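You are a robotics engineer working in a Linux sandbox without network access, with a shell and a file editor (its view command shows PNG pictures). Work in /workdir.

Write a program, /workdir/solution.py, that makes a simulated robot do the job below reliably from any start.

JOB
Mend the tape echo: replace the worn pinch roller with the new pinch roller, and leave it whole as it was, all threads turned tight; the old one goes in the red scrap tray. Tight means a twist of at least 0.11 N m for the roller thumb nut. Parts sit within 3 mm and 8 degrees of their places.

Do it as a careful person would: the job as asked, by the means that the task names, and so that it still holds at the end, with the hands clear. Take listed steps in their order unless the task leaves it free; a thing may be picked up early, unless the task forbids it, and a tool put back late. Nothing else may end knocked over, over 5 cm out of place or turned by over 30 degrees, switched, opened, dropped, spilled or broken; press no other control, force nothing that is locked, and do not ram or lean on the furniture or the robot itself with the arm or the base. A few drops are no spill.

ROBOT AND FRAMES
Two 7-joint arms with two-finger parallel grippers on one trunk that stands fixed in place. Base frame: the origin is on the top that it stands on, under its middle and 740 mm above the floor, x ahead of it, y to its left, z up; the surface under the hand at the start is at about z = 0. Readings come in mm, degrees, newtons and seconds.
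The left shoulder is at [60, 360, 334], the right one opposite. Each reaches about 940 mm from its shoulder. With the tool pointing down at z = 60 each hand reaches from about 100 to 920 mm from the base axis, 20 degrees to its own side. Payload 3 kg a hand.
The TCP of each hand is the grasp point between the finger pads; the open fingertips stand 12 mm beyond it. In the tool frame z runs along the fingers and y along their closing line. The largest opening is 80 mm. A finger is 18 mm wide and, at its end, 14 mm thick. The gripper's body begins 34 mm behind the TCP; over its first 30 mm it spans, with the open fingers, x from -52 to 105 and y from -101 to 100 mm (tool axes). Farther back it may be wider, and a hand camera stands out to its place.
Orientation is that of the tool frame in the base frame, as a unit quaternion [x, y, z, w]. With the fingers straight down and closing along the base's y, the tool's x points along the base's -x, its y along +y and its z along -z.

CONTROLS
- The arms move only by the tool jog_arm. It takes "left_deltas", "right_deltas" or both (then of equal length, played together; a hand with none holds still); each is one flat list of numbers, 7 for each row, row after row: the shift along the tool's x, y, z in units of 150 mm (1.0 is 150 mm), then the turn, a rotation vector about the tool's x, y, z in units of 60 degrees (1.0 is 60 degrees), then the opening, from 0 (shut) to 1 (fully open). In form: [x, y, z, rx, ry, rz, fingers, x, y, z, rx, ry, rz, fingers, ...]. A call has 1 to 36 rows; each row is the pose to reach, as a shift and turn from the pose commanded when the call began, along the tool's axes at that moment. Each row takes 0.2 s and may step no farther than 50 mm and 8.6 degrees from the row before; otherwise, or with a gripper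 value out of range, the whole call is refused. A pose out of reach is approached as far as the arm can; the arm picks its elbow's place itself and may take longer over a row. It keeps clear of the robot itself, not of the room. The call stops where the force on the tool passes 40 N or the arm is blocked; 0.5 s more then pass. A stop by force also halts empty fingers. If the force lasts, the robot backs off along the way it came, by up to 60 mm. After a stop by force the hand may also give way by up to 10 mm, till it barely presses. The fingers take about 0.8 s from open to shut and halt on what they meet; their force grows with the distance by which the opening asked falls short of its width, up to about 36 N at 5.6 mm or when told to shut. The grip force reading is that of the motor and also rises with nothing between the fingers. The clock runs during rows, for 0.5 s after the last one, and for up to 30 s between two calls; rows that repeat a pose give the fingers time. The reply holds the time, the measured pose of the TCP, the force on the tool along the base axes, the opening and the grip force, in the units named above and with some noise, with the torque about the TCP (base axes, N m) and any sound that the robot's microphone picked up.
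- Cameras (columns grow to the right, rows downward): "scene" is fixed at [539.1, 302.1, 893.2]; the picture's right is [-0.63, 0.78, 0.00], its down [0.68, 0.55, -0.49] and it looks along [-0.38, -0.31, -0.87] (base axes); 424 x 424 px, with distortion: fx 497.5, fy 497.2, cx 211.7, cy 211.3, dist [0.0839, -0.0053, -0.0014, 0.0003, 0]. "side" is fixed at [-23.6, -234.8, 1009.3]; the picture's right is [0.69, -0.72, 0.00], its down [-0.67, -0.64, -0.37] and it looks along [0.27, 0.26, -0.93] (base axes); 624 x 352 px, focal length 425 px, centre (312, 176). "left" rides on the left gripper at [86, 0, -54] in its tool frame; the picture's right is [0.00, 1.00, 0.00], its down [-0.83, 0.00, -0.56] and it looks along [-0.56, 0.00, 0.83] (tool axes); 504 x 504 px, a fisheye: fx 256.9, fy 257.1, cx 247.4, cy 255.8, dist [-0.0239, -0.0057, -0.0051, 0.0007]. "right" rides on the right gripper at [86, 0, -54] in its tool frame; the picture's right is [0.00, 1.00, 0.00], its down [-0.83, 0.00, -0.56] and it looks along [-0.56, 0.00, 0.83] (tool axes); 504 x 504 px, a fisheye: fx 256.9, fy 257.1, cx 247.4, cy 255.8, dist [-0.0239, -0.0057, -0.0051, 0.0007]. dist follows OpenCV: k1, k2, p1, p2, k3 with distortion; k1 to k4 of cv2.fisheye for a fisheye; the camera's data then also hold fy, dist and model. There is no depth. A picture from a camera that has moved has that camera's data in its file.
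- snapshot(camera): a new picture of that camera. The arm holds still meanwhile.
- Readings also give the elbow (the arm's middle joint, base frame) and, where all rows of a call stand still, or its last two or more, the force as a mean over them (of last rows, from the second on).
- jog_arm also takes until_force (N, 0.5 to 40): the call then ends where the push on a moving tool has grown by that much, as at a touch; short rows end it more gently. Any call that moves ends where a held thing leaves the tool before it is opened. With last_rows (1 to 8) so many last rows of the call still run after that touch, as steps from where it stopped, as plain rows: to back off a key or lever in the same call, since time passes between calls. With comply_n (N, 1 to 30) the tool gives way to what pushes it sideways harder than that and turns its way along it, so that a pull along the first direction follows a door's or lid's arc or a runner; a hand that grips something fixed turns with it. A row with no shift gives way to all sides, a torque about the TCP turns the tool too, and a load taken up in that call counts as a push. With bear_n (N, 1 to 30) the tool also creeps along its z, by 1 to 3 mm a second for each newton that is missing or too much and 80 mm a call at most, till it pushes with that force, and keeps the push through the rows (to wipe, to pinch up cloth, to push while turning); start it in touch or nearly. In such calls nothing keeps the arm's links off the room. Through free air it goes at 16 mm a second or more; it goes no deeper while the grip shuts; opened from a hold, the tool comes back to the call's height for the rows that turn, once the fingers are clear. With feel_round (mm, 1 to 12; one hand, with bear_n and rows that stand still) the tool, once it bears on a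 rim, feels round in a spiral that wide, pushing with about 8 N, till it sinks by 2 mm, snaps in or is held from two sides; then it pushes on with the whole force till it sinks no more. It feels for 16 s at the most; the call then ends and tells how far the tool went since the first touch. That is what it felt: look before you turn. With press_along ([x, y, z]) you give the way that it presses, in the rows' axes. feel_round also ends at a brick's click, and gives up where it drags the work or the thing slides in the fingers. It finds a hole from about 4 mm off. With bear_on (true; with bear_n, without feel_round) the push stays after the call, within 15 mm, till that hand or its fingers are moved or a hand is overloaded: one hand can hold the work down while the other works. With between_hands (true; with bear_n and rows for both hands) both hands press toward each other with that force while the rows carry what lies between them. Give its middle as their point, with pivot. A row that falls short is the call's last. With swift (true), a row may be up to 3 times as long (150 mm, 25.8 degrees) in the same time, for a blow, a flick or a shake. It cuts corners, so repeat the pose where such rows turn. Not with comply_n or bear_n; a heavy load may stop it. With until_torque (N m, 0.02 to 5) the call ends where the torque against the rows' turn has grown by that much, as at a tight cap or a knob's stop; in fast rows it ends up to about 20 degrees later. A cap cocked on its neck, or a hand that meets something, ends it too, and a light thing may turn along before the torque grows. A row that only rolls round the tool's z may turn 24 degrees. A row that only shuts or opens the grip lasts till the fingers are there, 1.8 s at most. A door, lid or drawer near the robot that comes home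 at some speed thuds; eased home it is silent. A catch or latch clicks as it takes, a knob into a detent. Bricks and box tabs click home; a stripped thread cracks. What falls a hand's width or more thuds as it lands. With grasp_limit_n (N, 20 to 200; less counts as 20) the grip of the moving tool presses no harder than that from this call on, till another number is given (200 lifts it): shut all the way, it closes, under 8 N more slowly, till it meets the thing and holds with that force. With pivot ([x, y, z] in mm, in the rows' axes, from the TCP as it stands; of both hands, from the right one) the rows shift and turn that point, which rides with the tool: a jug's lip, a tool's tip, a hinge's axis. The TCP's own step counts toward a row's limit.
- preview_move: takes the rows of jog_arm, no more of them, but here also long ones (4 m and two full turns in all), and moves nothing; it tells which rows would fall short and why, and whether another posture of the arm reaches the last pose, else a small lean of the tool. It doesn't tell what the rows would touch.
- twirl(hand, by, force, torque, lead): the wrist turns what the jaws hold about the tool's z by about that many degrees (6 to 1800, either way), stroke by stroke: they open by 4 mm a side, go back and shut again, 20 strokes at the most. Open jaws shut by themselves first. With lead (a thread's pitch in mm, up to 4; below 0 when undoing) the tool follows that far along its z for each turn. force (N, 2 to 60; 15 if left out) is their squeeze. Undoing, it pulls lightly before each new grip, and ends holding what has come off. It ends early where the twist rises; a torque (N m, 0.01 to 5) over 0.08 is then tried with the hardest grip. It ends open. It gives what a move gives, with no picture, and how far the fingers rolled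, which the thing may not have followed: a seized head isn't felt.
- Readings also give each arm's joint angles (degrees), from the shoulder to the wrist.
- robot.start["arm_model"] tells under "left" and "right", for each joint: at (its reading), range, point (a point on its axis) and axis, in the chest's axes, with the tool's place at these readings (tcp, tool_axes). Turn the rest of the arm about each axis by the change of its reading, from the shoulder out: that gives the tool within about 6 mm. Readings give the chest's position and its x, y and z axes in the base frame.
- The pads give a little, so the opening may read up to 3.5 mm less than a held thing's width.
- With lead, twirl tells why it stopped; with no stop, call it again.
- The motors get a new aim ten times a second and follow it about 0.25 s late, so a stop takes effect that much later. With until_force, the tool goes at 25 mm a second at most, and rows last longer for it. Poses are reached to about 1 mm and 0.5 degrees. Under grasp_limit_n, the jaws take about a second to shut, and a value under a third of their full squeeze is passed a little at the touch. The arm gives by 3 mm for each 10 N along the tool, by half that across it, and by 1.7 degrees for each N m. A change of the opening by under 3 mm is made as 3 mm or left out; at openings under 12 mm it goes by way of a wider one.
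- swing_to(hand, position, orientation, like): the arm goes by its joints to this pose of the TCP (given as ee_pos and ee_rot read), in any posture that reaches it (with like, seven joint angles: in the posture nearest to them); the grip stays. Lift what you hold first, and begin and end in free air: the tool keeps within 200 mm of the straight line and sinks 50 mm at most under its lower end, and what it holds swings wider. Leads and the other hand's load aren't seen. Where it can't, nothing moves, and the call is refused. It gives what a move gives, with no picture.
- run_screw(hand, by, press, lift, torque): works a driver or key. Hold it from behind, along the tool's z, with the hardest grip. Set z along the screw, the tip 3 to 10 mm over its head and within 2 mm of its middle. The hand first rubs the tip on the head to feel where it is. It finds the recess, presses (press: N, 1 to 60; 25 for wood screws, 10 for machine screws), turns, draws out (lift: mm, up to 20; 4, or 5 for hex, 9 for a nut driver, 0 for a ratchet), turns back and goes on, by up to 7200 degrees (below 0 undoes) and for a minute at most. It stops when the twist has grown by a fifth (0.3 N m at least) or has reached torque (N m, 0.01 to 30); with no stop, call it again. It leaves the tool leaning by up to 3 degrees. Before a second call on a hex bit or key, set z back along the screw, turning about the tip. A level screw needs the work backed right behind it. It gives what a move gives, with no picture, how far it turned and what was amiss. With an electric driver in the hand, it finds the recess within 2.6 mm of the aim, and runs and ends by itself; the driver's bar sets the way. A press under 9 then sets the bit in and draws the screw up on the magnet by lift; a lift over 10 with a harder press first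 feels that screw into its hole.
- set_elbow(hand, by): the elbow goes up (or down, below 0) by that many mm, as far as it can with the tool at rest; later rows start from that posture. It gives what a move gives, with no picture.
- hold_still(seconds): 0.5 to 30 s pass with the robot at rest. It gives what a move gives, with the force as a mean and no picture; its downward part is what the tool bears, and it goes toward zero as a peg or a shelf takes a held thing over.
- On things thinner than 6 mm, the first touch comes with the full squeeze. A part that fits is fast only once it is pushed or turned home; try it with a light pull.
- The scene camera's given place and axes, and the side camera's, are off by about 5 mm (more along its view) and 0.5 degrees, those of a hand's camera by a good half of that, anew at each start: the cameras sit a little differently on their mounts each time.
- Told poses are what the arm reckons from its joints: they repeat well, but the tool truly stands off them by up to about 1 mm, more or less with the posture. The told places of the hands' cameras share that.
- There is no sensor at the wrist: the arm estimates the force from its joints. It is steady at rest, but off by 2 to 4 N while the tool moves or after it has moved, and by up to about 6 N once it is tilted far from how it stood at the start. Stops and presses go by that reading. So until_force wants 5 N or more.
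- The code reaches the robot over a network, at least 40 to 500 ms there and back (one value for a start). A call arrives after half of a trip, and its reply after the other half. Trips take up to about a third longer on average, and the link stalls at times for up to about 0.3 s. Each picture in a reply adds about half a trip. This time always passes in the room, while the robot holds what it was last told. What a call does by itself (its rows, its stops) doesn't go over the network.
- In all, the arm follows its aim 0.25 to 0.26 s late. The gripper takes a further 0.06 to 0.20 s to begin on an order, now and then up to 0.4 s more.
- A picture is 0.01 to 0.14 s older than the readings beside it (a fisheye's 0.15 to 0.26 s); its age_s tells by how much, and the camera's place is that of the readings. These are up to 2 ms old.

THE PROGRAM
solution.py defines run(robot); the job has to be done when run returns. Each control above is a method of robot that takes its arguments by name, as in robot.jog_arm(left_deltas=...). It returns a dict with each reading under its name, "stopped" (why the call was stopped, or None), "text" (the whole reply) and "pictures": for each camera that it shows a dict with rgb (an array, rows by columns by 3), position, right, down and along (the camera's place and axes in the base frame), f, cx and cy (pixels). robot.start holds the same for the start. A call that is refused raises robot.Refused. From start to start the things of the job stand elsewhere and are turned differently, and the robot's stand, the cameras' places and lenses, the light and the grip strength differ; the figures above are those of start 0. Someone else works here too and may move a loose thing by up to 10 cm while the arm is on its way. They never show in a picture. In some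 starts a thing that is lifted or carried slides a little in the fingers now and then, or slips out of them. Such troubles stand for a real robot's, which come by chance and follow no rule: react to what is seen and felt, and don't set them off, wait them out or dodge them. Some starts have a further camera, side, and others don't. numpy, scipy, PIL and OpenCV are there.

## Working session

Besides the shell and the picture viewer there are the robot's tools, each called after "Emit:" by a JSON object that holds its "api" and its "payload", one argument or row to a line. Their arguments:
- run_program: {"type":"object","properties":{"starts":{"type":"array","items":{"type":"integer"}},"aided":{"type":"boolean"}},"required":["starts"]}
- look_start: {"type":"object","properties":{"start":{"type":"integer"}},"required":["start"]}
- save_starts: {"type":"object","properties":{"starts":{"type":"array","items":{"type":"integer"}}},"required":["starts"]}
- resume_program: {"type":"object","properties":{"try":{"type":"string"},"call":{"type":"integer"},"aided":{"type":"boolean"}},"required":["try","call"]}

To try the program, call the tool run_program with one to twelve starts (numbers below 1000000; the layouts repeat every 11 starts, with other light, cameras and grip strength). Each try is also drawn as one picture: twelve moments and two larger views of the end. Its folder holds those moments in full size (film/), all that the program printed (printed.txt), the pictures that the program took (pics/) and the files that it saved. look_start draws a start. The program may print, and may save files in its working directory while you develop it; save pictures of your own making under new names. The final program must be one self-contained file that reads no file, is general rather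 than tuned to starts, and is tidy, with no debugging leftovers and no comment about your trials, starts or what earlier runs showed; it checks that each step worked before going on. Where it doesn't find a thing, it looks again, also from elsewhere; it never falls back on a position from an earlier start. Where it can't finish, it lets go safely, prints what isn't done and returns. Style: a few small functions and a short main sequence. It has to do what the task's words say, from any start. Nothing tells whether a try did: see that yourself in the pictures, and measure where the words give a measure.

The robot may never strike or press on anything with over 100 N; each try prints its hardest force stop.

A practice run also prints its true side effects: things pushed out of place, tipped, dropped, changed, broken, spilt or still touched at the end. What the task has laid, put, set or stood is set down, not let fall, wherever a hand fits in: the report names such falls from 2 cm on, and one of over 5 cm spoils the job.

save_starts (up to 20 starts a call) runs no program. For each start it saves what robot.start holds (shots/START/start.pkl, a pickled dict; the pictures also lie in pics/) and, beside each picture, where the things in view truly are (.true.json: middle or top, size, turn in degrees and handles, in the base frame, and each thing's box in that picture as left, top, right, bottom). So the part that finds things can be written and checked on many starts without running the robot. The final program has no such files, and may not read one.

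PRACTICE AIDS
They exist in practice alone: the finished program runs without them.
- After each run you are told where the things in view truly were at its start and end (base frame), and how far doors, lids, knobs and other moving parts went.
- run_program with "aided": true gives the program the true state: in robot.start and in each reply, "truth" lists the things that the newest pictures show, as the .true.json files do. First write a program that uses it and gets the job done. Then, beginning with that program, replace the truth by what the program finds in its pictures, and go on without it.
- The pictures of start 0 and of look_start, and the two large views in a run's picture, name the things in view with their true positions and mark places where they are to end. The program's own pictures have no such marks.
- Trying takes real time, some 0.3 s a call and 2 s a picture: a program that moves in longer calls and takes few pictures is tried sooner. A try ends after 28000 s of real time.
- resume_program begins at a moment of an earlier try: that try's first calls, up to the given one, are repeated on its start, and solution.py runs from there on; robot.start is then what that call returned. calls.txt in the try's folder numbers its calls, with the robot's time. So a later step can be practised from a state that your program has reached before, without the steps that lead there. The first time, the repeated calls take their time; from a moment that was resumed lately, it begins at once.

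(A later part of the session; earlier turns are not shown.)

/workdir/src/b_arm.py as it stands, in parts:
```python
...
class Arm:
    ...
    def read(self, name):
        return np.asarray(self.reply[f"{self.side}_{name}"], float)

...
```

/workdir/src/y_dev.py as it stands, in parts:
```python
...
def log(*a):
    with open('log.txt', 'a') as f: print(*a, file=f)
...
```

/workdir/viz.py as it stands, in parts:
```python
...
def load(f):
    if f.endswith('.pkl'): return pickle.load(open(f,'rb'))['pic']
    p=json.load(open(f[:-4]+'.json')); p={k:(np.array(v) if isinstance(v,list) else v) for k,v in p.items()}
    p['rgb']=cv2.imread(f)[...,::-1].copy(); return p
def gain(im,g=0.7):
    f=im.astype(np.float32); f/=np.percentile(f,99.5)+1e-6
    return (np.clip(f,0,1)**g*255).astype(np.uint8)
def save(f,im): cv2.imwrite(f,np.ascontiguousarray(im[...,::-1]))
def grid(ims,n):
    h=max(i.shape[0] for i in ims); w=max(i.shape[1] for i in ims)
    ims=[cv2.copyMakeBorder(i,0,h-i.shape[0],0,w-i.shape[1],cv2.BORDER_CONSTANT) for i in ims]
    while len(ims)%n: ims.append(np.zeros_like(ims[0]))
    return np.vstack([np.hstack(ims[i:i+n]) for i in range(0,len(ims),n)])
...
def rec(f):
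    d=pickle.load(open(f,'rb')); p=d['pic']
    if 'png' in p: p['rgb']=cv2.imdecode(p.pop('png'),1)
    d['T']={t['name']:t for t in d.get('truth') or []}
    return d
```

```bash
cd /workdir; cat tmp/cal2.py tmp/ev1.py tmp/fake.py; ls runs | head -80; ls shots; ls runs/012_start39 | head -100; cat runs/012_start39/log.txt | head -60
```

```text
import sys; sys.path[:0]=['/workdir','/workdir/tmp']
import viz,pickle,numpy as np,cv2,time
from sight0 import *
from scipy.optimize import minimize
np.set_printoptions(precision=2,suppress=True,linewidth=200)
I=pickle.load(open('/workdir/tmp/index.pkl','rb'))
st=pickle.load(open('/workdir/shots/3/start.pkl','rb')); p=st['pictures']['left']
R=Rotation.from_quat(st['left_ee_rot']).as_matrix()@np.diag([-1,1,-1.])
NOM=dict(position=(np.array(p['position'])-st['left_ee_pos'])@R,**{k:np.array(p[k])@R for k in('right','down','along')}); print(NOM)
S=[r for r in I if r['note'] is None and r['run'][:3] in('010','012') and r['last'] and r['last']['opening']>79]
V=[View({**viz.rec(r['f'])['pic'],**NOM}) for r in S]
def poly(d):
    xh,yi,yb,yo,zt,zr=d
    L=[[(-xh,yi,zt),(-xh,yo,zt),(-xh,yo,zr-1)],[(-xh,yb,zt),(-xh,yb,zr),(xh,yb,zr),(xh,yi,zr)]]
    rows=[]
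    for s in (1,-1):
        for l in L:
            for a,b in zip(l,l[1:]):
                P=np.linspace(a,b,7)*[1,s,1]
                for p,q in zip(P,P[1:]): rows.append([p,q,(-xh,s*(yi+yb)/2,(zt+zr)/2),(0,0,0),(-1,0,0),BLACK])
    return np.array(rows,float)
def boxes(d):
    x0,x1,yi,yb,zt,zr=d
    return np.vstack([prism(oblong(x0,x1,yi,yb),zt,zr,BLACK),prism(oblong(x0,x1,-yb,-yi),zt,zr,BLACK)])
rng=np.random.default_rng(0); res={}
for nm,sk in (('poly',poly([9.5,42,49.7,54.8,-8.6,5.6])),('box',boxes([-9.5,9.5,42,49.7,-8.6,5.6]))):
    SK['f']=(0,sk); B=[];Sc=[]
    for v in V:
        b,s=search([v],'f',rng.normal(size=(4000,6))*[4,4,4,0,0,0],np.array([1.5,1.5,1.5,0,0,0]),6); B.append(b[:3]);Sc.append(s)
    B=np.array(B); res[nm]=B; print(nm,'mean',B.mean(0),'sd',B.std(0),np.percentile(Sc,[0,10,50,100]))
    print('  repeat',np.abs(B[0::3]-B[1::3]).max(0),(B[0::3]-B[1::3]).std(0))
d=res['box']-res['poly']; print(d.mean(0),d.std(0),np.abs(d).max(0))
cal={}
for r,b in zip(S,res['poly']): cal.setdefault((r['run'][-2:],r['side']),[]).append(b)
cal={k:np.mean(v,0) for k,v in cal.items()}; pickle.dump(cal,open('/workdir/tmp/cal.pkl','wb'))
out=pickle.load(open('/workdir/tmp/ev1.pkl','rb')); X=[];Y=[]
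for k,b in cal.items():
    e=[o['err'] for o in out if (o['run'][-2:],o['side'])==k and o['name']!='hood']
    if len(e)>3: X.append(np.r_[b,1]);Y.append(np.median(e,0))
X,Y=np.array(X),np.array(Y); c=np.linalg.lstsq(X,Y,rcond=None)[0]; print(len(X),c.T,(X@c-Y).std(0),np.abs(X@c-Y).max(0))
import sys; sys.path[:0]=['/workdir','/workdir/tmp']
import viz,pickle,numpy as np,cv2,time
from sight0 import *
np.set_printoptions(precision=2,suppress=True,linewidth=200)
I=pickle.load(open('/workdir/tmp/index.pkl','rb'))
rng=np.random.default_rng(1); out=[]; t0=time.time()
for r in I:
    if not(r['note'] and r['note'][0]=='find' and r['note'][1] in r['T']) or r['run'][:3]!='012': continue
    name=r['note'][1]; t=r['T'][name]
    if t['tilt']>3 or np.linalg.norm(np.array(t['centre'])-r['pos'])>190: continue
    true=np.array([*t['centre'][:2],t['foot_top_z'][0],t['yaw']+90,0,0])
    p=viz.rec(r['f'])['pic']; v=View(p)
    seeds=true+rng.uniform(-1,1,(1000,6))*[15,15,0,8*(name=='hood'),0,0]
    b,s=search([v],name,seeds,np.array([2,2,0,2*(name=='hood'),0,0]),4)
    e,c=likeness(v,name,b[None],.5,True)
    Rt=Rotation.from_quat(r['last']['ee_rot']).as_matrix()
    out.append(dict(f=r['f'],run=r['run'],side=r['side'],name=name,z=true[2],err=((b-true)[:3]@Rt)[:2],dyaw=(b-true)[3],s=s,e=e[0],c=c[0],b=b))
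print(len(out),time.time()-t0); pickle.dump(out,open('/workdir/tmp/ev1.pkl','wb'))
for o in out:
    same=[q['err'] for q in out if q['run']==o['run'] and q['side']==o['side']]; o['off']=np.median(same,axis=0); o['res']=o['err']-o['off']
for k in sorted({(o['name'],round(o['z']/4)*4) for o in out}):
    O=[o for o in out if (o['name'],round(o['z']/4)*4)==k]
    print(k,len(O),'res mean',np.mean([o['res'] for o in O],0),'max',np.abs([o['res'] for o in O]).max(0),'edge',np.percentile([o['e'] for o in O],[0,50,100]),'col',np.percentile([o['c'] for o in O],[0,50,100]),'yaw',np.percentile([o['dyaw'] for o in O],[0,50,100]) if k[0]=='hood' else '')
print({(o['run'][-2:],o['side'][0]):tuple(o['off'].round(1).tolist()) for o in out})
import sys,json,glob,pickle,time,os
os.chdir('/workdir/tmp')
exec(open('/workdir/solution.py').read())
class Rb: 
    Refused=Exception
for i in range(11):
    rb=Rb(); rb.start=pickle.load(open(f'/workdir/shots/{i}/start.pkl','rb'))
    rb.truth={_NAMES.get(t['name'],t['name']):t for f in glob.glob(f'/workdir/shots/{i}/pics/*.true.json') for t in json.load(open(f))['things']}
    rb.snapshot=lambda **k:None
    Arm.follow=lambda s,way,**k:(setattr(s,'pose',way[-1]),True)[1] if len(way) else True
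    Arm.can_follow=lambda s,way:True
    Arm.rest=lambda s:setattr(s,'pose',np.array([340,390*s.out,620,0,0.]))
    b=Bench(rb); t=time.time(); survey(b)
    print(i,b.main.side,'machine',b.machine,'%.1f'%(time.time()-t))
    for part,aim in ((HOOD,'aside'),(NUT,'aside'),(WASHER,'aside'),(WORN,'tray'),(NEW,'seat'),(WASHER,'seat'),(NUT,'seat'),(HOOD,'seat')):
        for k in range(3):
            t=time.time(); leg=next_leg(b,part,goals_for(b,part,aim)); leg.arm.pose=leg.take+0.2; l2=next_leg(b,part,goals_for(b,part,aim),leg.arm)
            w=np.array(way_between(b,leg.arm,leg.take,l2.give,part))
            if part in (HOOD,WORN,NEW) and not (part is HOOD and aim=='seat'): print('    ',part.name,leg.arm.side,'%.2f'%leg.cost,leg.take,l2.give,'%.1fs'%(time.time()-t),np.round(w[::2,2]-part.grip).astype(int))
            b.places[part]=l2.goal; leg.arm.pose=l2.give
            if arrived(b,part,aim): break
002_start0
003_start0
004_start0
005_start0
006_start11
006_start12
006_start13
006_start14
006_start15
006_start16
006_start17
006_start18
006_start19
006_start20
006_start21
007_start1
007_start3
007_start7
008_start0
009_start0
010_start22
010_start23
010_start24
010_start25
010_start26
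010_start27
010_start28
010_start29
010_start30
010_start31
010_start32
010_start33
011_start22
011_start23
011_start24
011_start28
011_start31
011_start32
012_start34
012_start35
012_start36
012_start37
012_start38
012_start39
012_start40
012_start41
012_start42
012_start43
012_start44
012_start45
0
1
10
2
3
4
5
6
7
8
9
calls.txt
film
film.png
log.txt
p006.pkl
p008.pkl
p012.pkl
p019.pkl
p023.pkl
p028.pkl
p032.pkl
p037.pkl
p051.pkl
p056.pkl
p072.pkl
p077.pkl
p090.pkl
p095.pkl
p108.pkl
p116.pkl
p129.pkl
p137.pkl
p149.pkl
p154.pkl
p172.pkl
p177.pkl
p189.pkl
p194.pkl
p210.pkl
p215.pkl
p232.pkl
p237.pkl
p282.pkl
p287.pkl
p297.pkl
p302.pkl
p352.pkl
p357.pkl
p407.pkl
p412.pkl
p460.pkl
p465.pkl
p475.pkl
p480.pkl
p527.pkl
p532.pkl
p580.pkl
p585.pkl
p595.pkl
p600.pkl
p618.pkl
p623.pkl
p671.pkl
pics
printed.txt
solution.py
      T echo [214.0, 14.0, 55.0] yaw -100.0 tilt 0 [0.0, 110.0]
      T new roller [250.0, -244.0, 8.0] yaw -177.0 tilt 0 [0.0, 16.0]
      T hood [187.0, -48.0, 101.0] yaw -100.0 tilt 0 [62.0, 139.0]
      T tray [211.0, 255.0, 4.0] yaw -102.0 tilt None None
      T leaflet [509.0, -64.0, 133.0] yaw -104.0 tilt 0 [0.0, 265.0]
      T pen pot [560.0, 420.0, 49.0] yaw -71.0 tilt 0 [0.0, 98.0]
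      T duct tape [570.0, -430.0, 24.0] yaw -105.0 tilt 0 [0.0, 48.0]
      T red scrap tray [211.0, 255.0, 18.0] yaw -102.0 tilt 0 [0.0, 35.0]
1 t1 survey>rest jog_a l {'left_deltas': 1} [521.6 191.9 340.4] y-0.0 p0.1 op 80.1 g 0.1 F [-0.1, 1.5, 0.6] q [ 14 -10   6 129   1  61  19]  
2 t4 survey>rest swing l {'position': [340, np.float64(389.9), 620], 'orientation': [0, 1, 0, 0], 'like': [0, -42, 0, 112, 0, 110, 0]} [340.6 389.4 620.2] y0.3 p-0.1 op 80.1 g 0.0 F [-0.6, 0.4, 1.5] q [  0 -41  -3 112  -2 109  -3]  
3 t5 survey>rest jog_a r {'right_deltas': 1} [ 470.3 -208.2  394.7] y-0.0 p0.1 op 80.1 g 0.0 F [0.0, 0.0, 0.0] q [  8 -22  11 132   4  70  17]  
4 t7 survey>rest swing r {'position': [340, np.float64(-390.1), 620], 'orientation': [0, 1, 0, 0], 'like': [0, -42, 0, 112, 0, 110, 0]} [ 339.7 -390.8  620.3] y-0.0 p-0.0 op 80.1 g 0.0 F [0.6, 1.3, 0.2] q [  0 -41  -3 112  -2 109  -3]  
5 t9 survey jog_a l {'left_deltas': 6} [391.  299.8 400.9] y-0.7 p-19.6 op 80.1 g 0.1 F [-1.2, 0.1, 1.8] q [  3 -27   5 133   4  93   6]  
      T insulating tape [380.0, 500.0, 10.0] yaw -76.0 tilt 0 [0.0, 19.0]
6 snap left survey 
7 t12 survey jog_a l {'left_deltas': 7} [391.3  -0.3 400.4] y-0.2 p-20.0 op 80.1 g 0.1 F [-0.5, 1.8, 0.6] q [ 15  -4  26 111  15  88  38]  
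8 snap left survey 
9 t13 survey>rest jog_a l {'left_deltas': 1} [391.7   0.3 400.5] y-0.1 p-20.1 op 80.1 g 0.0 F [-0.5, 1.8, 0.8] q [ 15  -4  26 111  15  88  38]  
10 t15 survey>rest swing l {'position': [340, np.float64(389.9), 620], 'orientation': [0, 1, 0, 0], 'like': [0, -42, 0, 112, 0, 110, 0]} [339. 391. 620.] y-0.2 p0.1 op 80.1 g 0.0 F [0.0, 0.5, 0.8] q [  0 -41  -3 112  -2 108  -4]  
11 t18 survey jog_a r {'right_deltas': 6} [ 392.6 -299.3  399.6] y-0.1 p-20.2 op 80.1 g 0.1 F [-1.1, 0.2, -0.1] q [  2 -26   5 133   5  94   6]  
      T enamel mug [400.0, -500.0, 40.0] yaw -102.0 tilt 0 [0.0, 80.0]
12 snap right survey 
13 t19 survey>rest jog_a r {'right_deltas': 1} [ 392.6 -299.6  399.9] y-0.1 p-20.1 op 80.1 g 0.2 F [-1.3, 0.2, 0.0] q [  2 -26   5 133   5  94   6]  
14 t20 survey>rest swing r {'position': [340, np.float64(-390.1), 620], 'orientation': [0, 1, 0, 0], 'like': [0, -42, 0, 112, 0, 110, 0]} [ 339.7 -391.   620.6] y-0.0 p0.3 op 80.1 g 0.0 F [0.3, 0.7, -0.8] q [ -1 -41  -3 112  -2 108  -4]  
costs [np.float64(0.4255397195990474), np.float64(1.2835396844486981)]
15 t23 survey>travel jog_a l {'left_deltas': 1} [339.6 389.7 620.6] y-0.2 p-0.1 op 80.1 g 0.1 F [1.0, 0.4, 0.1] q [  0 -41  -3 112  -2 109  -3]  
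16 t29 survey>travel jog_a l {'left_deltas': 22} [236.   88.7 330.8] y-30.9 p-0.0 op 80.1 g 0.1 F [-0.5, 0.3, -0.4] q [ 24 -48  30 156  23  70   6]  
17 t32 survey>travel jog_a l {'left_deltas': 10} [188.  -48.3 199.1] y-44.7 p-0.2 op 80.1 g 0.1 F [-0.5, -0.1, -0.5] q [ 18 -13  56 149  17  40  15]  
18 t32 survey>travel>lower jog_a l {'left_deltas': 1, 'until_force': 12} [188.  -48.  199.2] y-44.7 p-0.0 op 80.1 g 0.0 F [-0.5, -0.2, -0.5] q [ 18 -14  56 149  18  40  15]  
19 snap left survey ('calib',)
20 t34 survey>travel jog_a l {'left_deltas': 1} [188.  -48.  199.2] y-44.7 p-0.0 op 80.1 g 0.1 F [-0.3, -0.3, -0.4] q [ 18 -14  56 149  18  40  15]  
21 t37 survey>travel jog_a l {'left_deltas': 12} [187.3 -47.9 170. ] y-125.3 p0.2 op 80.1 g 0.0 F [-0.2, 1.8, 0.6] q [ 27  -6  46 151   8  33 -58]  
22 t38 survey>travel>lower jog_a l {'left_deltas': 1, 'until_force': 12} [187.2 -47.9 170. ] y-125.2 p0.2 op 80.1 g 0.0 F [-0.2, 2.1, 0.4] q [ 27  -6  46 151   8  33 -58]  
23 snap left survey ('calib',)
24 t40 survey>travel jog_a l {'left_deltas': 1} [187.3 -47.9 170. ] y-125.2 p0.2 op 80.1 g 0.1 F [-0.5, 2.1, 0.5] q [ 27  -6  46 151   8  33 -58]  
25 t45 survey>travel jog_a l {'left_deltas': 22} [187.  -47.7 169.6] y28.2 p0.1 op 80.1 g 0.0 F [0.5, 1.5, 0.4] q [  8  -9  67 151  15  34  90]  
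26 t46 survey>travel jog_a l {'left_deltas': 1} [187.1 -47.6 170.2] y35.0 p0.1 op 80.1 g 0.0 F [-1.0, 0.7, 1.6] q [  7 -10  68 151  16  34  96]  
27 t47 survey>travel>lower jog_a l {'left_deltas': 1, 'until_force': 12} [186.9 -48.3 170. ] y34.8 p0.1 op 80.1 g 0.0 F [-1.1, 0.9, 1.4] q [  7  -9  68 150  15  34  96]  
28 snap left survey ('calib',)
29 t48 survey>travel jog_a l {'left_deltas': 1} [186.9 -48.2 170. ] y34.8 p0.1 op 80.1 g 0.0 F [-1.0, 0.9, 1.3] q [  7  -9  68 150  15  34  96]  
30 t51 survey>travel jog_a l {'left_deltas': 12} [186.9 -48.3 169.9] y-45.0 p-0.4 op 80.1 g 0.1 F [0.1, 1.2, 1.6] q [ 18  -6  56 150  10  34  21]  
31 t52 survey>travel>lower jog_a l {'left_deltas': 1, 'until_force': 12} [186.9 -48.  169.8] y-44.8 p-0.0 op 80.1 g 0.0 F [-0.5, -0.2, 0.9] q [ 19  -6  55 151  10  33  20]  
32 snap left survey ('calib',)
33 preview {'left_deltas': 33} ok
34 t54 take>travel jog_a l {'left_deltas': 1} [186.9 -48.1 169.8] y-44.9 p-0.0 op 35.6 g 0.1 F [-0.5, -0.1, 0.8] q [ 19  -6  55 151  10  33  20]  
35 t56 take>travel jog_a l {'left_deltas': 5} [187.1 -48.  167.7] y-11.8 p0.2 op 35.6 g 0.0 F [0.7, 0.0, 1.2] q [ 15  -6  59 151  10  33  54]  
36 t57 take>travel>lower jog_a l {'left_deltas': 1, 'until_force': 12} [187.  -48.  167.5] y-12.0 p0.2 op 35.6 g 0.0 F [0.4, -0.3, 1.2] q [ 15  -6  59 151  10  33  54]  
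37 snap left take>find ('find', 'hood', array([187., -48.,  62., -10.]), array([181.1, -47. , -10. ]))
38 t59 take jog_a l {'left_deltas': 1} [187.  -48.  167.6] y-12.0 p0.2 op 35.6 g 0.1 F [0.2, 0.1, 1.3] q [ 15  -6  59 151  10  33  54]  
39 t61 take>lower jog_a l {'left_deltas': 7, 'until_force': 12} [186.9 -47.7 137.2] y-12.0 p-0.2 op 35.6 g 0.0 F [2.3, 0.2, 2.3] q [ 12   3  59 151  -4  27  64]  
40 t62 take>grip jog_a l {'left_deltas': 2} [186.9 -47.5 137.1] y-12.0 p-0.3 op 21.1 g 37.3 F [2.4, 1.3, 1.9] q [ 12   3  59 151  -4  27  64]  
41 preview {'left_deltas': 26} ok
42 t65 put>set_down>travel jog_a l {'left_deltas': 5} [186.3 -47.9 202.1] y-12.0 p-0.3 op 21.1 g 37.0 F [-0.7, 0.4, -0.6] q [ 16 -15  58 149  20  41  46] {'heard': 'pop'} 
      T hood [186.0, -48.0, 165.0] yaw -100.0 tilt 0 [127.0, 204.0]
43 t70 put>set_down>travel jog_a l {'left_deltas': 22} [422.6 225.8 103.6] y-12.2 p-0.1 op 21.1 g 36.9 F [-0.7, 0.0, -1.3] q [ -8   3  27 158  -4  19  11]  
      T hood [423.0, 225.0, 67.0] yaw -100.0 tilt 0 [28.0, 106.0]
44 t71 put>set_down>travel jog_a l {'left_deltas': 1} [435.1 239.4 103. ] y-12.2 p-0.1 op 21.1 g 36.5 F [0.0, -0.4, -0.6] q [ -9   4  26 157  -6  20  10]  
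      T hood [435.0, 239.0, 66.0] yaw -100.0 tilt 0 [28.0, 105.0]
45 t72 put>set_down>travel>lower jog_a l {'left_deltas': 1, 'until_force': 12} [435.  240.7  99.7] y-12.1 p0.1 op 21.1 g 36.6 F [0.3, 0.7, 0.6] q [ -9   4  26 157  -5  19   9]  
      T hood [435.0, 240.0, 63.0] yaw -100.0 tilt 0 [24.0, 102.0]
```

View /workdir/start0/pics/000_scene.png

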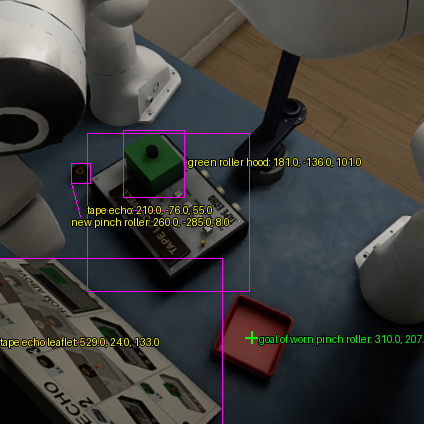

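```bash
cd /workdir; cat > tmp/s1.py <<'E'
import sys; sys.path[:0]=['/workdir','/workdir/tmp']
import viz,pickle,numpy as np
I=pickle.load(open('/workdir/tmp/index.pkl','rb'))
ims=[]
for run in ('012_start34','012_start39','012_start40'):
    ims+=[viz.gain(viz.rec(r['f'])['pic']['rgb']) for r in I if r['run']==run and r['note'] is None]
viz.save('tmp/a.png',viz.grid(ims,3))
E
python tmp/s1.py
```

```text
(no output)
```

View /workdir/tmp/a.png

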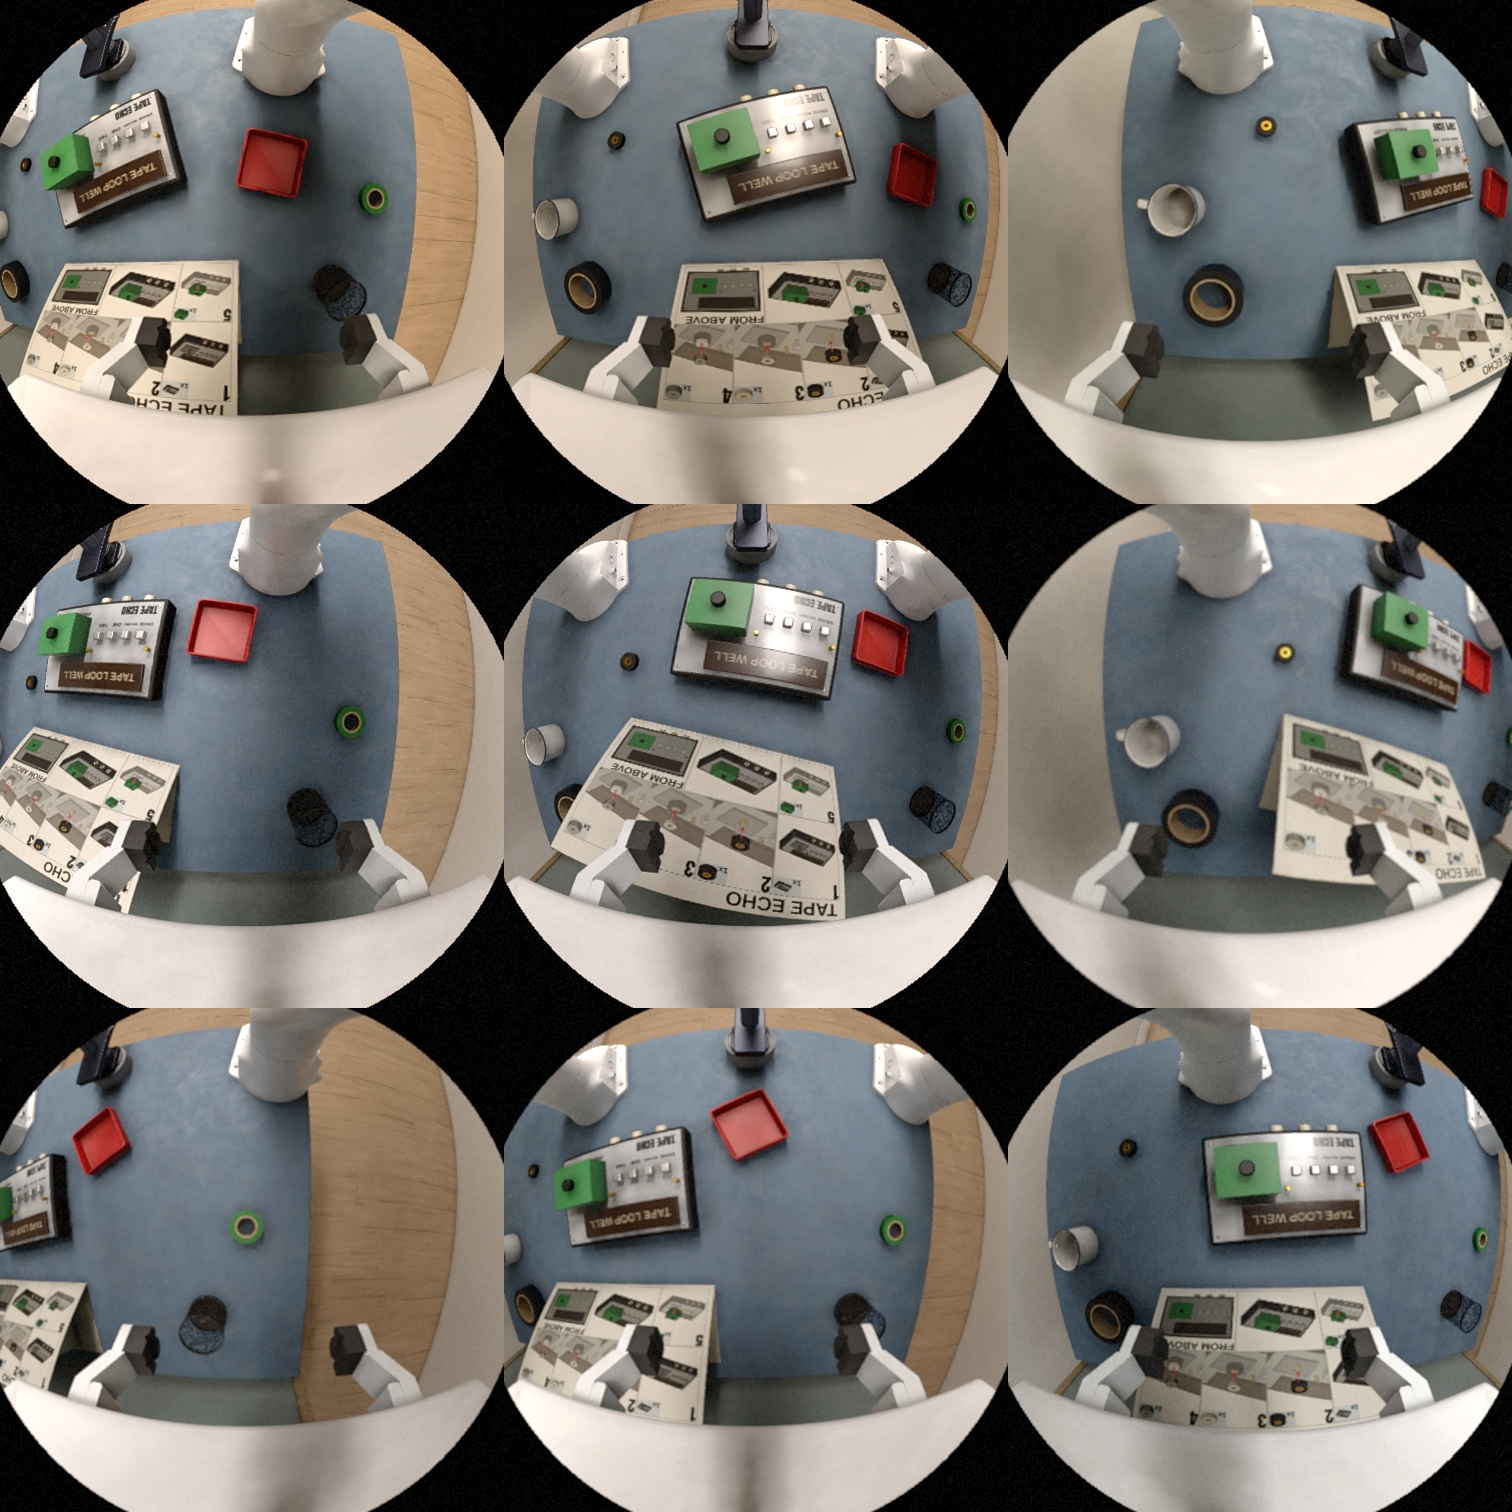

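```bash
cd /workdir; cp -r src src_old; cat > tmp/slide.py <<'E'
import re,glob,numpy as np
G={'hood':75,'thumb nut':13.5,'washer':13.5,'worn roller':14,'new roller':14}
for f in sorted(glob.glob('/workdir/runs/01[012]_*/log.txt')):
    pose=None; out=[]; prev={}
    for l in open(f):
        m=re.match(r'(\d+) t\d+ (\S+) \S+ (\w) .*?\} \[([^\]]*)\] y(\S+) p(\S+) op (\S+) g (\S+)',l)
        if m: pose=(int(m[1]),m[2],np.array(m[4].split(),float),float(m[5]),float(m[6]),float(m[8])); continue
        m=re.match(r'\s+T (hood|thumb nut|washer|worn roller|new roller) \[([^\]]*)\] yaw (\S+) tilt (\S+) \[(\S+),',l)
        if m and pose and pose[5]>20 and 'travel' in pose[1] and 'put' in pose[1]:
            c=np.array(m[2].split(','),float); d=c-pose[2]
            if np.hypot(*d[:2])<15:
                dz=float(m[5])+G[m[1]]-pose[2][2]
                if np.hypot(*d[:2])>2.4 or abs(dz)>2.2 or float(m[4])>3: out.append('%d %s d=%.0f,%.0f dz=%.0f tilt %s p%.0f'%(pose[0],m[1],d[0],d[1],dz,m[4],pose[4]))
    if out: print(f.split('/')[-2],len(out),out[:7])
E
python tmp/slide.py
```

```text
012_start34 2 ['123 new roller d=0,0 dz=-2 tilt 0 p15', '165 new roller d=0,0 dz=-47 tilt 0 p-0']
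012_start36 1 ['232 hood d=-1,0 dz=-3 tilt 0 p-0']
012_start37 1 ['63 thumb nut d=0,-0 dz=-2 tilt 1 p-1']
012_start39 8 ['122 worn roller d=-0,0 dz=-4 tilt 0 p0', '123 worn roller d=0,-0 dz=-4 tilt 0 p-0', '274 hood d=-1,-0 dz=2 tilt 2 p0', '293 hood d=2,-6 dz=-28 tilt 0 p-0', '310 hood d=1,1 dz=-2 tilt 4 p0', '539 hood d=-2,1 dz=-2 tilt 4 p-0', '540 hood d=-2,0 dz=-1 tilt 4 p-0']
012_start40 43 ['120 new roller d=0,-0 dz=-3 tilt 0 p-30', '121 new roller d=0,-0 dz=-4 tilt 0 p-30', '122 new roller d=0,-0 dz=-3 tilt 1 p-30', '123 new roller d=0,-0 dz=-3 tilt 0 p-30', '182 new roller d=-1,0 dz=-30 tilt 0 p0', '182 washer d=-2,0 dz=-14 tilt 0 p0', '184 new roller d=-4,3 dz=-63 tilt 0 p-0']
012_start43 1 ['42 hood d=-1,-0 dz=-53 tilt 0 p-0']
012_start44 1 ['42 hood d=0,-0 dz=-56 tilt 0 p0']
012_start45 9 ['98 worn roller d=1,0 dz=-48 tilt 0 p-0', '135 new roller d=-0,0 dz=-3 tilt 1 p15', '136 new roller d=-0,-0 dz=-2 tilt 1 p15', '137 new roller d=0,-0 dz=-2 tilt 1 p15', '163 new roller d=-0,0 dz=2 tilt 0 p0', '164 new roller d=0,-1 dz=2 tilt 0 p0', '234 hood d=1,-0 dz=-5 tilt 0 p-0']
```

```bash
cd /workdir; rm src/*.py; cp src_old/y_dev.py src/
cat > src/a_head.py <<'E'
"""Replace the pinch roller of a tape echo.

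Lengths are in mm and angles in degrees, in the base frame. A hand's pose is
[x, y, z, yaw, pitch]. A thing's place is [x, y, z, yaw, lean about x, lean about y],
where z is its foot's height before it leans about its middle.
The machine's origin lies under the roller's spindle, with x toward its back.
"""
from collections import namedtuple
from contextlib import suppress

import cv2
import numpy as np
from scipy.ndimage import maximum_filter1d
from scipy.spatial.transform import Rotation

DECK, COVER, SPINDLE_TOP, TRAY_FLOOR = 62, 72, 110, 4
LEAD, TIGHT = 1.0, 0.16
TRAVEL, PLAY = 145, 14
REST_POSTURE = [0, -42, 0, 112, 0, 110, 0]
UP = np.array([0, 0, 1.0])


class Trouble(Exception):
    """A step did not work."""


def wrapped(angle, period=360):
    return (angle + period / 2) % period - period / 2


def apart(a, b):
    return np.hypot(a[..., 0] - b[..., 0], a[..., 1] - b[..., 1])


def excess(amount):
    return np.maximum(0, amount) ** 2


def lattice(*values):
    return np.stack(np.meshgrid(*values, indexing="ij"), -1).reshape(-1, len(values)).astype(float)


def raised(pose, z):
    return np.array([*pose[:2], z, *pose[3:]])


def tool_axes(pose):
    """The fingers point down, leaning toward the heading yaw by pitch; the camera trails."""
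    return Rotation.from_euler("ZY", pose[..., 3:] * [1, -1] + [0, 180], degrees=True)


def attitude(place):
    lean = Rotation.from_rotvec(place[..., [4, 5, 5]] * [1, 1, 0], degrees=True)
    return lean * Rotation.from_rotvec(place[..., 3:4] * UP, degrees=True)


def leaning(place):
    return np.hypot(place[4], place[5])


def beside(place, x, y, z):
    """The place at x, y in the frame of an upright thing, at the height z."""
    return np.array([*(place[:2] + attitude(place).apply([x, y, 0])[:2]), z, place[3], 0, 0])
E
cat > src/b_things.py <<'E'


# ---------------------------------------------------------------- the things

# red over green, green over blue, and lightness against the surroundings
GREEN, RED, BRASS, RUST = (-0.65, 0.62, 0), (0.95, 0.1, 0), (0.33, 0.88, 0.1), (0.52, 0.76, 0)
BLACK, STEEL, WHITE = (0.05, 0.05, -0.25), (0.05, 0.25, 0.1), (0.08, 0.25, 0.2)


def polyline(*corners):
    return np.vstack([np.linspace(a, b, 7, endpoint=False) for a, b in zip(corners, corners[1:])] + [corners[-1]])


def oblong(x0, x1, y0, y1):
    return polyline((x0, y0, 0), (x1, y0, 0), (x1, y1, 0), (x0, y1, 0), (x0, y0, 0))


def circle(radius, count=24):
    angles = np.linspace(0, 2 * np.pi, count + 1)
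    return radius / np.cos(np.pi / count) * np.c_[np.cos(angles), np.sin(angles), 0 * angles]


def strokes(line, colour, face, wall=0):
    """For each piece of an edge: its ends, a spot farther in, the normals of its two faces, the spot's colour."""
    a, b = line[:-1], line[1:]
    spots = 0.36 * (a + b) + 0.28 * a.mean(axis=0)
    return np.stack(np.broadcast_arrays(a, b, spots, wall * np.cross(b - a, UP), face, colour), axis=1)


def prism(outline, foot, top, colour):
    return np.vstack([strokes(outline + z * UP, colour, up * UP, top - foot) for z, up in {foot: -1, top: 1}.items()])


class Thing:
    """Upright prisms (outline, foot, top, colour) and a sketch of their edges. A part also has
    a width in the fingers, the TCP's height over its foot, and its foot's height on the machine."""

    def __init__(self, name, solids, width=0, grip=0, seat=0, sketch=()):
        self.name, self.solids, self.width, self.grip, self.seat = name, solids, width, grip, seat
        self.sketch = np.vstack(sketch or [prism(*solid) for solid in solids])
        self.height = self.sketch[:, 0, 2].max()


def disc(radius, height, colour, *hubs):
    return [(circle(radius), 0, height, colour), (circle(3.3, 8), height, height, BLACK),
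            *[(circle(hub, 16), height, height, BRASS) for hub in hubs]]


HOOD = Thing("hood", [(oblong(-37, 37, -45, 45), 0, 59, GREEN), (circle(10.5, 16), 59, 76, BLACK)], 22, 75, DECK)
NUT = Thing("thumb nut", disc(13, 12, STEEL), 24, 13.5, 101)
WASHER = Thing("washer", disc(14, 8, WHITE), 26, 13.5, 92)
WORN = Thing("worn roller", disc(18.5, 16, RUST, 9), 37, 14, 76)
NEW = Thing("new roller", disc(18.5, 16, BLACK, 9), 37, 14, 76)
MACHINE = Thing("tape echo", [
    (oblong(-65, 121, -73, 202), DECK, DECK, STEEL), (oblong(-59, 115, -67, 196), DECK, DECK, STEEL),
    (oblong(59, 106.5, -14, 183.5), DECK, COVER, RUST), (oblong(-26.5, 39, -41.5, 41.5), DECK, 68, STEEL)])
TRAY = Thing("tray", [(oblong(-55, 55, -55, 55), 0, 34, RED), (oblong(-51, 51, -51, 51), 34, TRAY_FLOOR, RED)])
LEAFLET = Thing("leaflet", [(oblong(0.73 * (top - 30), 210, -212, 212), 0, top, WHITE) for top in range(30, 271, 30)],
                sketch=[strokes(polyline((193, -210, 265), (0, -210, 0), (0, 0, 0), (0, 210, 0), (193, 210, 265)), WHITE, UP)])
PADS = Thing("open finger pads", [], sketch=[
    strokes(polyline(*corners) * [1, side, 1], BLACK, (-1, 0, 0)) for side in (1, -1) for corners in (
        [(-9.4, 41.4, -9.8), (-9.4, 54, -9.8), (-9.4, 54, 3.3)], [(-9.4, 49, -9.8), (-9.4, 49, 4.3), (9.4, 49, 4.3), (9.4, 41.4, 4.3)])])
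E
cat > src/d_sight.py <<'E'


# ---------------------------------------------------------------- seeing

def blur(image, sigma):
    return cv2.GaussianBlur(image, (0, 0), sigma)


class View:
    """A hand camera's picture as maps of edge direction and of colour, both freed of the lighting."""

    def __init__(self, picture, shift):
        self.lens, self.eye = picture, picture["position"] + shift
        self.axes = np.array([picture["right"], picture["down"], picture["along"]])
        rgb = blur(picture["rgb"].astype(np.float32), 1)
        dx, dy = cv2.Sobel(rgb, -1, 1, 0), cv2.Sobel(rgb, -1, 0, 1)
        xx, yy, xy = (dx * dx).sum(axis=2), (dy * dy).sum(axis=2), (dx * dy).sum(axis=2)
        usual = cv2.dilate(xx + yy, np.ones((3, 3))) + 3 * np.median((xx + yy)[100:400, 100:400])
        self.edges = np.dstack([(xx - yy) / usual, 2 * xy / usual])
        white_gripper = np.median(rgb[460:490, 200:300], axis=(0, 1))
        levels = np.log(rgb * white_gripper.mean() / white_gripper + 4)
        tint, light = -np.diff(levels, axis=2), levels.mean(axis=2)
        self.colours = np.dstack([tint / np.sqrt((tint ** 2).sum(axis=2, keepdims=True) + 0.1),
                                  0.3 * np.tanh(2 * (light - blur(light, 20)))])

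    def pixels(self, points):
        x, y, z = np.moveaxis(np.float32((points - self.eye) @ self.axes.T), -1, 0)
        lens, r = self.lens, np.hypot(x, y) + 1e-6
        angle = np.arctan2(r, z)
        scale = angle * np.polyval(np.float32([*lens["dist"][::-1], 1]), angle ** 2) / r
        return np.float32(np.stack([lens["f"] * x * scale + lens["cx"], lens["fy"] * y * scale + lens["cy"]], -1))

    def likeness(self, thing, places, sigma):
        """For each place, how well the edges and colours of the thing would fit the picture."""
        axes, middles = attitude(places).as_matrix(), places[:, :3] + thing.height / 2 * UP
        points = thing.sketch[:, :3] - thing.height / 2 * UP
        eyes = np.einsum("ni,nij->nj", self.eye - middles, axes)
        wall, face = (eyes @ thing.sketch[:, k].T > np.sum(points[:, 0] * thing.sketch[:, k], axis=1) for k in (3, 4))
        a, b, spots = (self.pixels(points[:, k] @ axes.transpose(0, 2, 1) + middles[:, None]) for k in range(3))
        edges = cv2.remap(blur(self.edges, sigma) * float(np.hypot(1, sigma / 1.2)), (a + b) / 2, None, cv2.INTER_LINEAR)
        x, y = np.moveaxis(b - a, -1, 0)
        along = (edges[..., 0] * (y * y - x * x) - edges[..., 1] * 2 * x * y) / (x * x + y * y + 1e-6)
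        colours = cv2.remap(self.colours, spots, None, cv2.INTER_LINEAR, borderValue=(9, 9, 9))
        alike = np.exp(-((colours - thing.sketch[:, 5]) ** 2).sum(axis=2) / 0.2)
        return np.average(along, 1, (wall | face) + 1e-9) + 0.5 * np.average(alike, 1, face + 1e-9)


def match(views, thing, seeds, spread):
    """The best score and place that is reached by climbing from the best seeds; two views have to agree."""
    def scores(places, sigma):
        batches = np.array_split(places, len(places) // 3000 + 1)
        each = [np.concatenate([view.likeness(thing, batch, sigma) for batch in batches]) for view in views]
        return np.sort(each, axis=0)[-2:].mean(axis=0)

    best, chance = seeds[np.argsort(-scores(seeds, 2))[:16]], np.random.default_rng(0)
    for sigma, size in zip((2, 2, 1, 1, 1, 0.5, 0.5, 0.5, 0.5, 0.5), 0.73 ** np.arange(10)):
        tries = np.concatenate([[best], best + size * chance.normal(size=(40, *best.shape)) * spread])
        found = scores(tries.reshape(-1, 6), sigma).reshape(len(tries), -1)
        best = tries[found.argmax(axis=0), np.arange(len(best))]
    return found.max(), best[found.max(axis=0).argmax()]
E
cat > tmp/lib2.py <<'E'
import sys,os,pickle,time; sys.path[:0]=['/workdir','/workdir/tmp']
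import viz
for _f in ('a_head','b_things','d_sight'): exec(open(f'/workdir/src/{_f}.py').read())
np.set_printoptions(precision=2,suppress=True,linewidth=220)
I=pickle.load(open('/workdir/tmp/index.pkl','rb'))
TH={t.name:t for t in (HOOD,NUT,WASHER,WORN,NEW,TRAY,LEAFLET)}; TH['echo']=MACHINE
def handframe(r): return Rotation.from_quat(r['last']['ee_rot'])
def getcal():
    f='/workdir/tmp/cal_c.pkl'
    cal=pickle.load(open(f,'rb')) if os.path.exists(f) else {}
    for r in I:
        k=r['run'],r['side']
        if k not in cal and r['last'] and r['last']['opening']>79:
            R=handframe(r); H=(R*Rotation.from_euler('y',180,degrees=True)).as_matrix()
            p=viz.rec(r['f'])['pic']; tcp=np.array(r['last']['ee_pos'])
            q={**p,'position':(np.array(p['position'])-tcp)@H,**{k:np.array(p[k])@H for k in('right','down','along')}}
            s,b=match([View(q,np.zeros(3))],PADS,lattice(*[np.arange(-9,10,1.5)]*3,[0],[0],[0]),[1.5,1.5,1.5,0,0,0])
            cal[k]=(R.inv().apply(-H@b[:3]),s)
    pickle.dump(cal,open(f,'wb')); return cal
CAL=getcal()
def view(r):
    p=viz.rec(r['f'])['pic']; k=r['run'],r['side']
    if k not in CAL: k=[q for q in CAL if q[0][3:]==k[0][3:] and q[1]==k[1]][0]
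    v=View(p,handframe(r).apply(CAL[k][0])); v.rgb=p['rgb']; return v
def draw(v,th,place,zoom=2,im=None,col=(255,0,0)):
    if im is None: im=cv2.resize(viz.gain(v.rgb,.55),None,fx=zoom,fy=zoom,interpolation=cv2.INTER_CUBIC)
    h,sk=th.height,th.sketch; R=attitude(place).as_matrix(); mid=place[:3]+[0,0,h/2]; loc=sk[:,:2]-[0,0,h/2]; eye=(v.eye-mid)@R
    seen=((eye-loc[:,0])*sk[:,3]).sum(1)>0; seen|=((eye-loc[:,0])*sk[:,4]).sum(1)>0
    px=(v.pixels(loc[seen]@R.T+mid)+.5)*zoom-.5
    for a,c in px: cv2.line(im,tuple((a*8).astype(int)),tuple((((a+c)/2)*8).astype(int)),col,1,cv2.LINE_AA,3)
    return im
def tplace(T,name):
    t=T[name]
    if name=='tray': return np.array([*t['top'][:2],0,t['yaw'],0,0.])
    p=np.array([*t['centre'][:2],t['centre'][2]-TH[name].height/2 if t['tilt']>3 else t['foot_top_z'][0],t['yaw']+90,0,0.])
    if name=='echo': return beside(p,-24.5,-64.5,0)
    if name=='leaflet': return beside(p,-96,0,0)
    return p
def surveys():
    out={}
    for r in I:
        if r['who'] and 'survey' in r['who'][-1] and r['note'] is None and r['run'][:3]!='011': out.setdefault(r['run'],[]).append(r)
    return out
E
cat > tmp/e2.py <<'E'
from lib2 import *
print(np.percentile([s for _,s in CAL.values()],[0,10,50,100]))
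old=pickle.load(open('/workdir/tmp/cal_b.pkl','rb')); d=np.array([CAL[k][0]*[1,-1,1]-old[k] for k in old]); print(d.mean(0),d.std(0),np.abs(d).max(0))
xs,ys=np.arange(40,640,12),np.arange(-660,660,12)
for run,rs in surveys().items():
    t0=time.time(); V=[view(r) for r in rs]; T={}
    for r in rs: T.update(r['T'])
    s,h=match(V,HOOD,lattice(xs,ys,[62],range(-90,90,15),[0],[0]),[4,4,0,4,0,0]); line=[run[-2:],'hood %.2f'%s,(h-tplace(T,'hood'))[[0,1,3]]]
    s,m=match(V,MACHINE,np.array([beside(h+[0,0,0,a,0,0],-6,0,0) for a in(0,180)]*8),[2,2,0,1,0,0]); line+=['mach %.2f'%s,(m-beside(tplace(T,'hood'),-6,0,0))[[0,1,3]]]
    s,m=match(V,TRAY,lattice(xs,ys,[0],range(0,90,15),[0],[0]),[4,4,0,4,0,0]); d=(m-tplace(T,'tray')); d[3]=wrapped(d[3],90); line+=['tray %.2f'%s,d[[0,1,3]]]
    s,m=match(V,NEW,lattice(np.arange(40,640,5),np.arange(-660,660,5),[0],[0],[0],[0]),[2,2,0,0,0,0]); line+=['new %.2f'%s,(m-tplace(T,'new roller'))[[0,1]]]
    s,m=match(V,LEAFLET,lattice(xs,ys,[0],range(-60,61,6),[0],[0]),[6,6,0,2,0,0]); line+=['leaf %.2f'%s,(m-tplace(T,'leaflet'))[[0,1,3]]]
    print(*[np.round(x,1) if isinstance(x,np.ndarray) else x for x in line],'%.0fs'%(time.time()-t0),flush=True)
E
cd tmp; timeout 570 python e2.py
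```

```text
[0.82 0.91 1.   1.11]
[ 0.02 -0.23  0.22] [0.4  0.26 0.6 ] [1.43 0.92 1.4 ]
22 hood 0.91 [ 0.4 -1.9 -0.1] mach 0.61 [-1.6  0.1 -0.9] tray 1.07 [ 2.2 -1.5 -0.3] new 0.69 [ 1.6 -1.8] leaf 0.93 [-2.  -4.2 -0.3] 13s
23 hood 1.00 [ 0.  -0.4  0.1] mach 0.58 [-0.3 -0.5 -0.3] tray 0.97 [ 0.3 -3.1 -0.4] new 0.77 [-0.  -0.5] leaf 0.92 [ 1.1 -3.2  0.4] 12s
24 hood 1.03 [0.1 0.6 0.2] mach 0.61 [ 1.  -0.9  0.2] tray 0.80 [-0.3 -0.7 -0. ] new 0.77 [-0.5  0.9] leaf 1.00 [-1.6 -0.2 -0.2] 12s
25 hood 0.96 [-0.7 -2.9  0.6] mach 0.63 [-1.2 -0.9  0.1] tray 1.07 [-1.3 -2.2 -0.3] new 0.71 [-2.2  3.2] leaf 0.93 [-0.3  2.3  0.5] 12s
26 hood 0.91 [ 0.9 -1.4  0.4] mach 0.64 [ 1.3 -2.6  0.6] tray 0.79 [ 2.7 -2.4  0.2] new 0.66 [2.9 1.9] leaf 0.92 [4.1 2.2 0.3] 13s
27 hood 0.92 [ 2.9 -0.3 -0.3] mach 0.59 [ 0.6  0.6 -0.4] tray 1.02 [ 3.9 -1.3  0.4] new 0.77 [ 1.3 -1.5] leaf 0.90 [-0.  -7.3 -0. ] 12s
28 hood 0.97 [-0.6 -1.8  0. ] mach 0.63 [-1.5 -0.9 -0.2] tray 1.03 [-1.5 -1.8 -0.1] new 0.79 [-2.3 -2.1] leaf 0.97 [-0.8  4.6 -0.2] 12s
29 hood 0.97 [-0.8  1.9 -0.4] mach 0.63 [-0.6  2.  -0.1] tray 1.03 [0.7 1.9 0.2] new 0.64 [-0.6  2.1] leaf 0.89 [-1.7 -2.7  0.4] 12s
30 hood 0.97 [-3.   0.8  0.5] mach 0.65 [-4.8  2.  -0.4] tray 0.97 [-0.5  3.4 -0.4] new 0.78 [-1.2  0.5] leaf 0.90 [-4.5 -2.   0.5] 12s
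31 hood 0.95 [-0.5 -0.  -0.2] mach 0.63 [-1.5  1.5 -0.5] tray 1.02 [ 2.5 -0.3 -0.7] new 0.80 [ 0.8 -1.1] leaf 0.93 [-0.1  1.4 -0.1] 12s
32 hood 0.95 [-1.8  0.8 -0.3] mach 0.61 [-3.9  2.  -0.6] tray 1.02 [-2.5 -0.8  0.5] new 0.68 [-0.6 -1.6] leaf 0.95 [-1.2  0.2  0.6] 11s
33 hood 0.94 [-2.1 -1.  -0.1] mach 0.58 [-2.1 -2.  -0.3] tray 1.06 [ 1.   0.  -0.5] new 0.75 [-2.3 -1.2] leaf 0.93 [-2.6 -3.6 -0.5] 12s
34 hood 1.02 [-0.7 -1.5 -0.1] mach 0.60 [-1.4 -2.1 -0.6] tray 0.97 [-1.6 -2.3 -1. ] new 0.73 [ 0.4 -1.6] leaf 0.97 [-1.3 -2.2  0.5] 13s
35 hood 0.95 [ 0.6 -0.9  0.1] mach 0.61 [ 1.  -2.6  0.5] tray 0.85 [ 3.  -3.4  0. ] new 0.70 [ 1.  -1.1] leaf 0.96 [ 3.6 -1.8 -0. ] 12s
36 hood 0.93 [-2.  -1.7  0. ] mach 0.60 [-0.7 -1.6  0.5] tray 1.07 [-0.3 -3.8  0.3] new 0.69 [-2.3  0.1] leaf 0.91 [-2.   0.1  0.7] 13s
37 hood 1.00 [-1.8 -0.3  0.8] mach 0.63 [-0.2 -0.9  0.6] tray 0.87 [-1.  -1.  -0.3] new 0.68 [-2.  -0.9] leaf 0.94 [-1.4  2.5  0.3] 13s
38 hood 0.90 [ 1.   1.2 -0.1] mach 0.57 [1.5 1.3 0.1] tray 0.98 [0.9 1.3 0. ] new 0.66 [-0.1 -0.5] leaf 0.91 [ 1.   6.1 -0.1] 12s
39 hood 0.96 [-2.5 -0.8 -0.3] mach 0.59 [-3.5  0.8 -0.4] tray 0.96 [-3.5 -0.6  0.5] new 0.77 [-1.9 -2.7] leaf 0.96 [-0.7  3.8 -0.2] 13s
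40 hood 1.02 [-0.4  0.2 -0.3] mach 0.67 [ 0.2  0.6 -0.2] tray 1.06 [-0.6 -4.  -0.3] new 0.64 [ 0.4 -0.1] leaf 0.99 [-0.7 -4.5  0.4] 12s
41 hood 1.00 [-0.5 -0.2 -0.1] mach 0.68 [-1.1 -0.4  0. ] tray 0.94 [ 3.   0.2 -0.6] new 0.75 [ 1.4 -0.9] leaf 0.87 [-1.3 -2.9  0.5] 12s
42 hood 0.99 [-0.6 -1.1  0.1] mach 0.61 [-2.3  1.4 -0.4] tray 1.04 [-0.5 -1.4 -0.4] new 0.83 [-1.9 -1.3] leaf 0.96 [-1.3 -0.6  0.2] 12s
43 hood 1.01 [-0.7 -1.5  0.2] mach 0.62 [-1.6 -1.4  0.1] tray 1.00 [-2.1 -4.1  0.7] new 0.73 [-0.  -2.2] leaf 0.95 [-0.9 -1.9  0.7] 12s
44 hood 0.84 [-0.4 -1.7  0.5] mach 0.56 [-5.8  1.2 -0.8] tray 1.03 [-4.4 -1.9  0.5] new 0.57 [-0.2 -2. ] leaf 0.92 [-5.8 -4.4 -0.5] 11s
45 hood 0.97 [-0.3 -2.1 -0.2] mach 0.62 [-1.6 -3.3 -0.5] tray 0.93 [-1.2 -4.4  0.3] new 0.68 [-0.8 -1.8] leaf 0.93 [-2.  18.8  0.7] 12s
```

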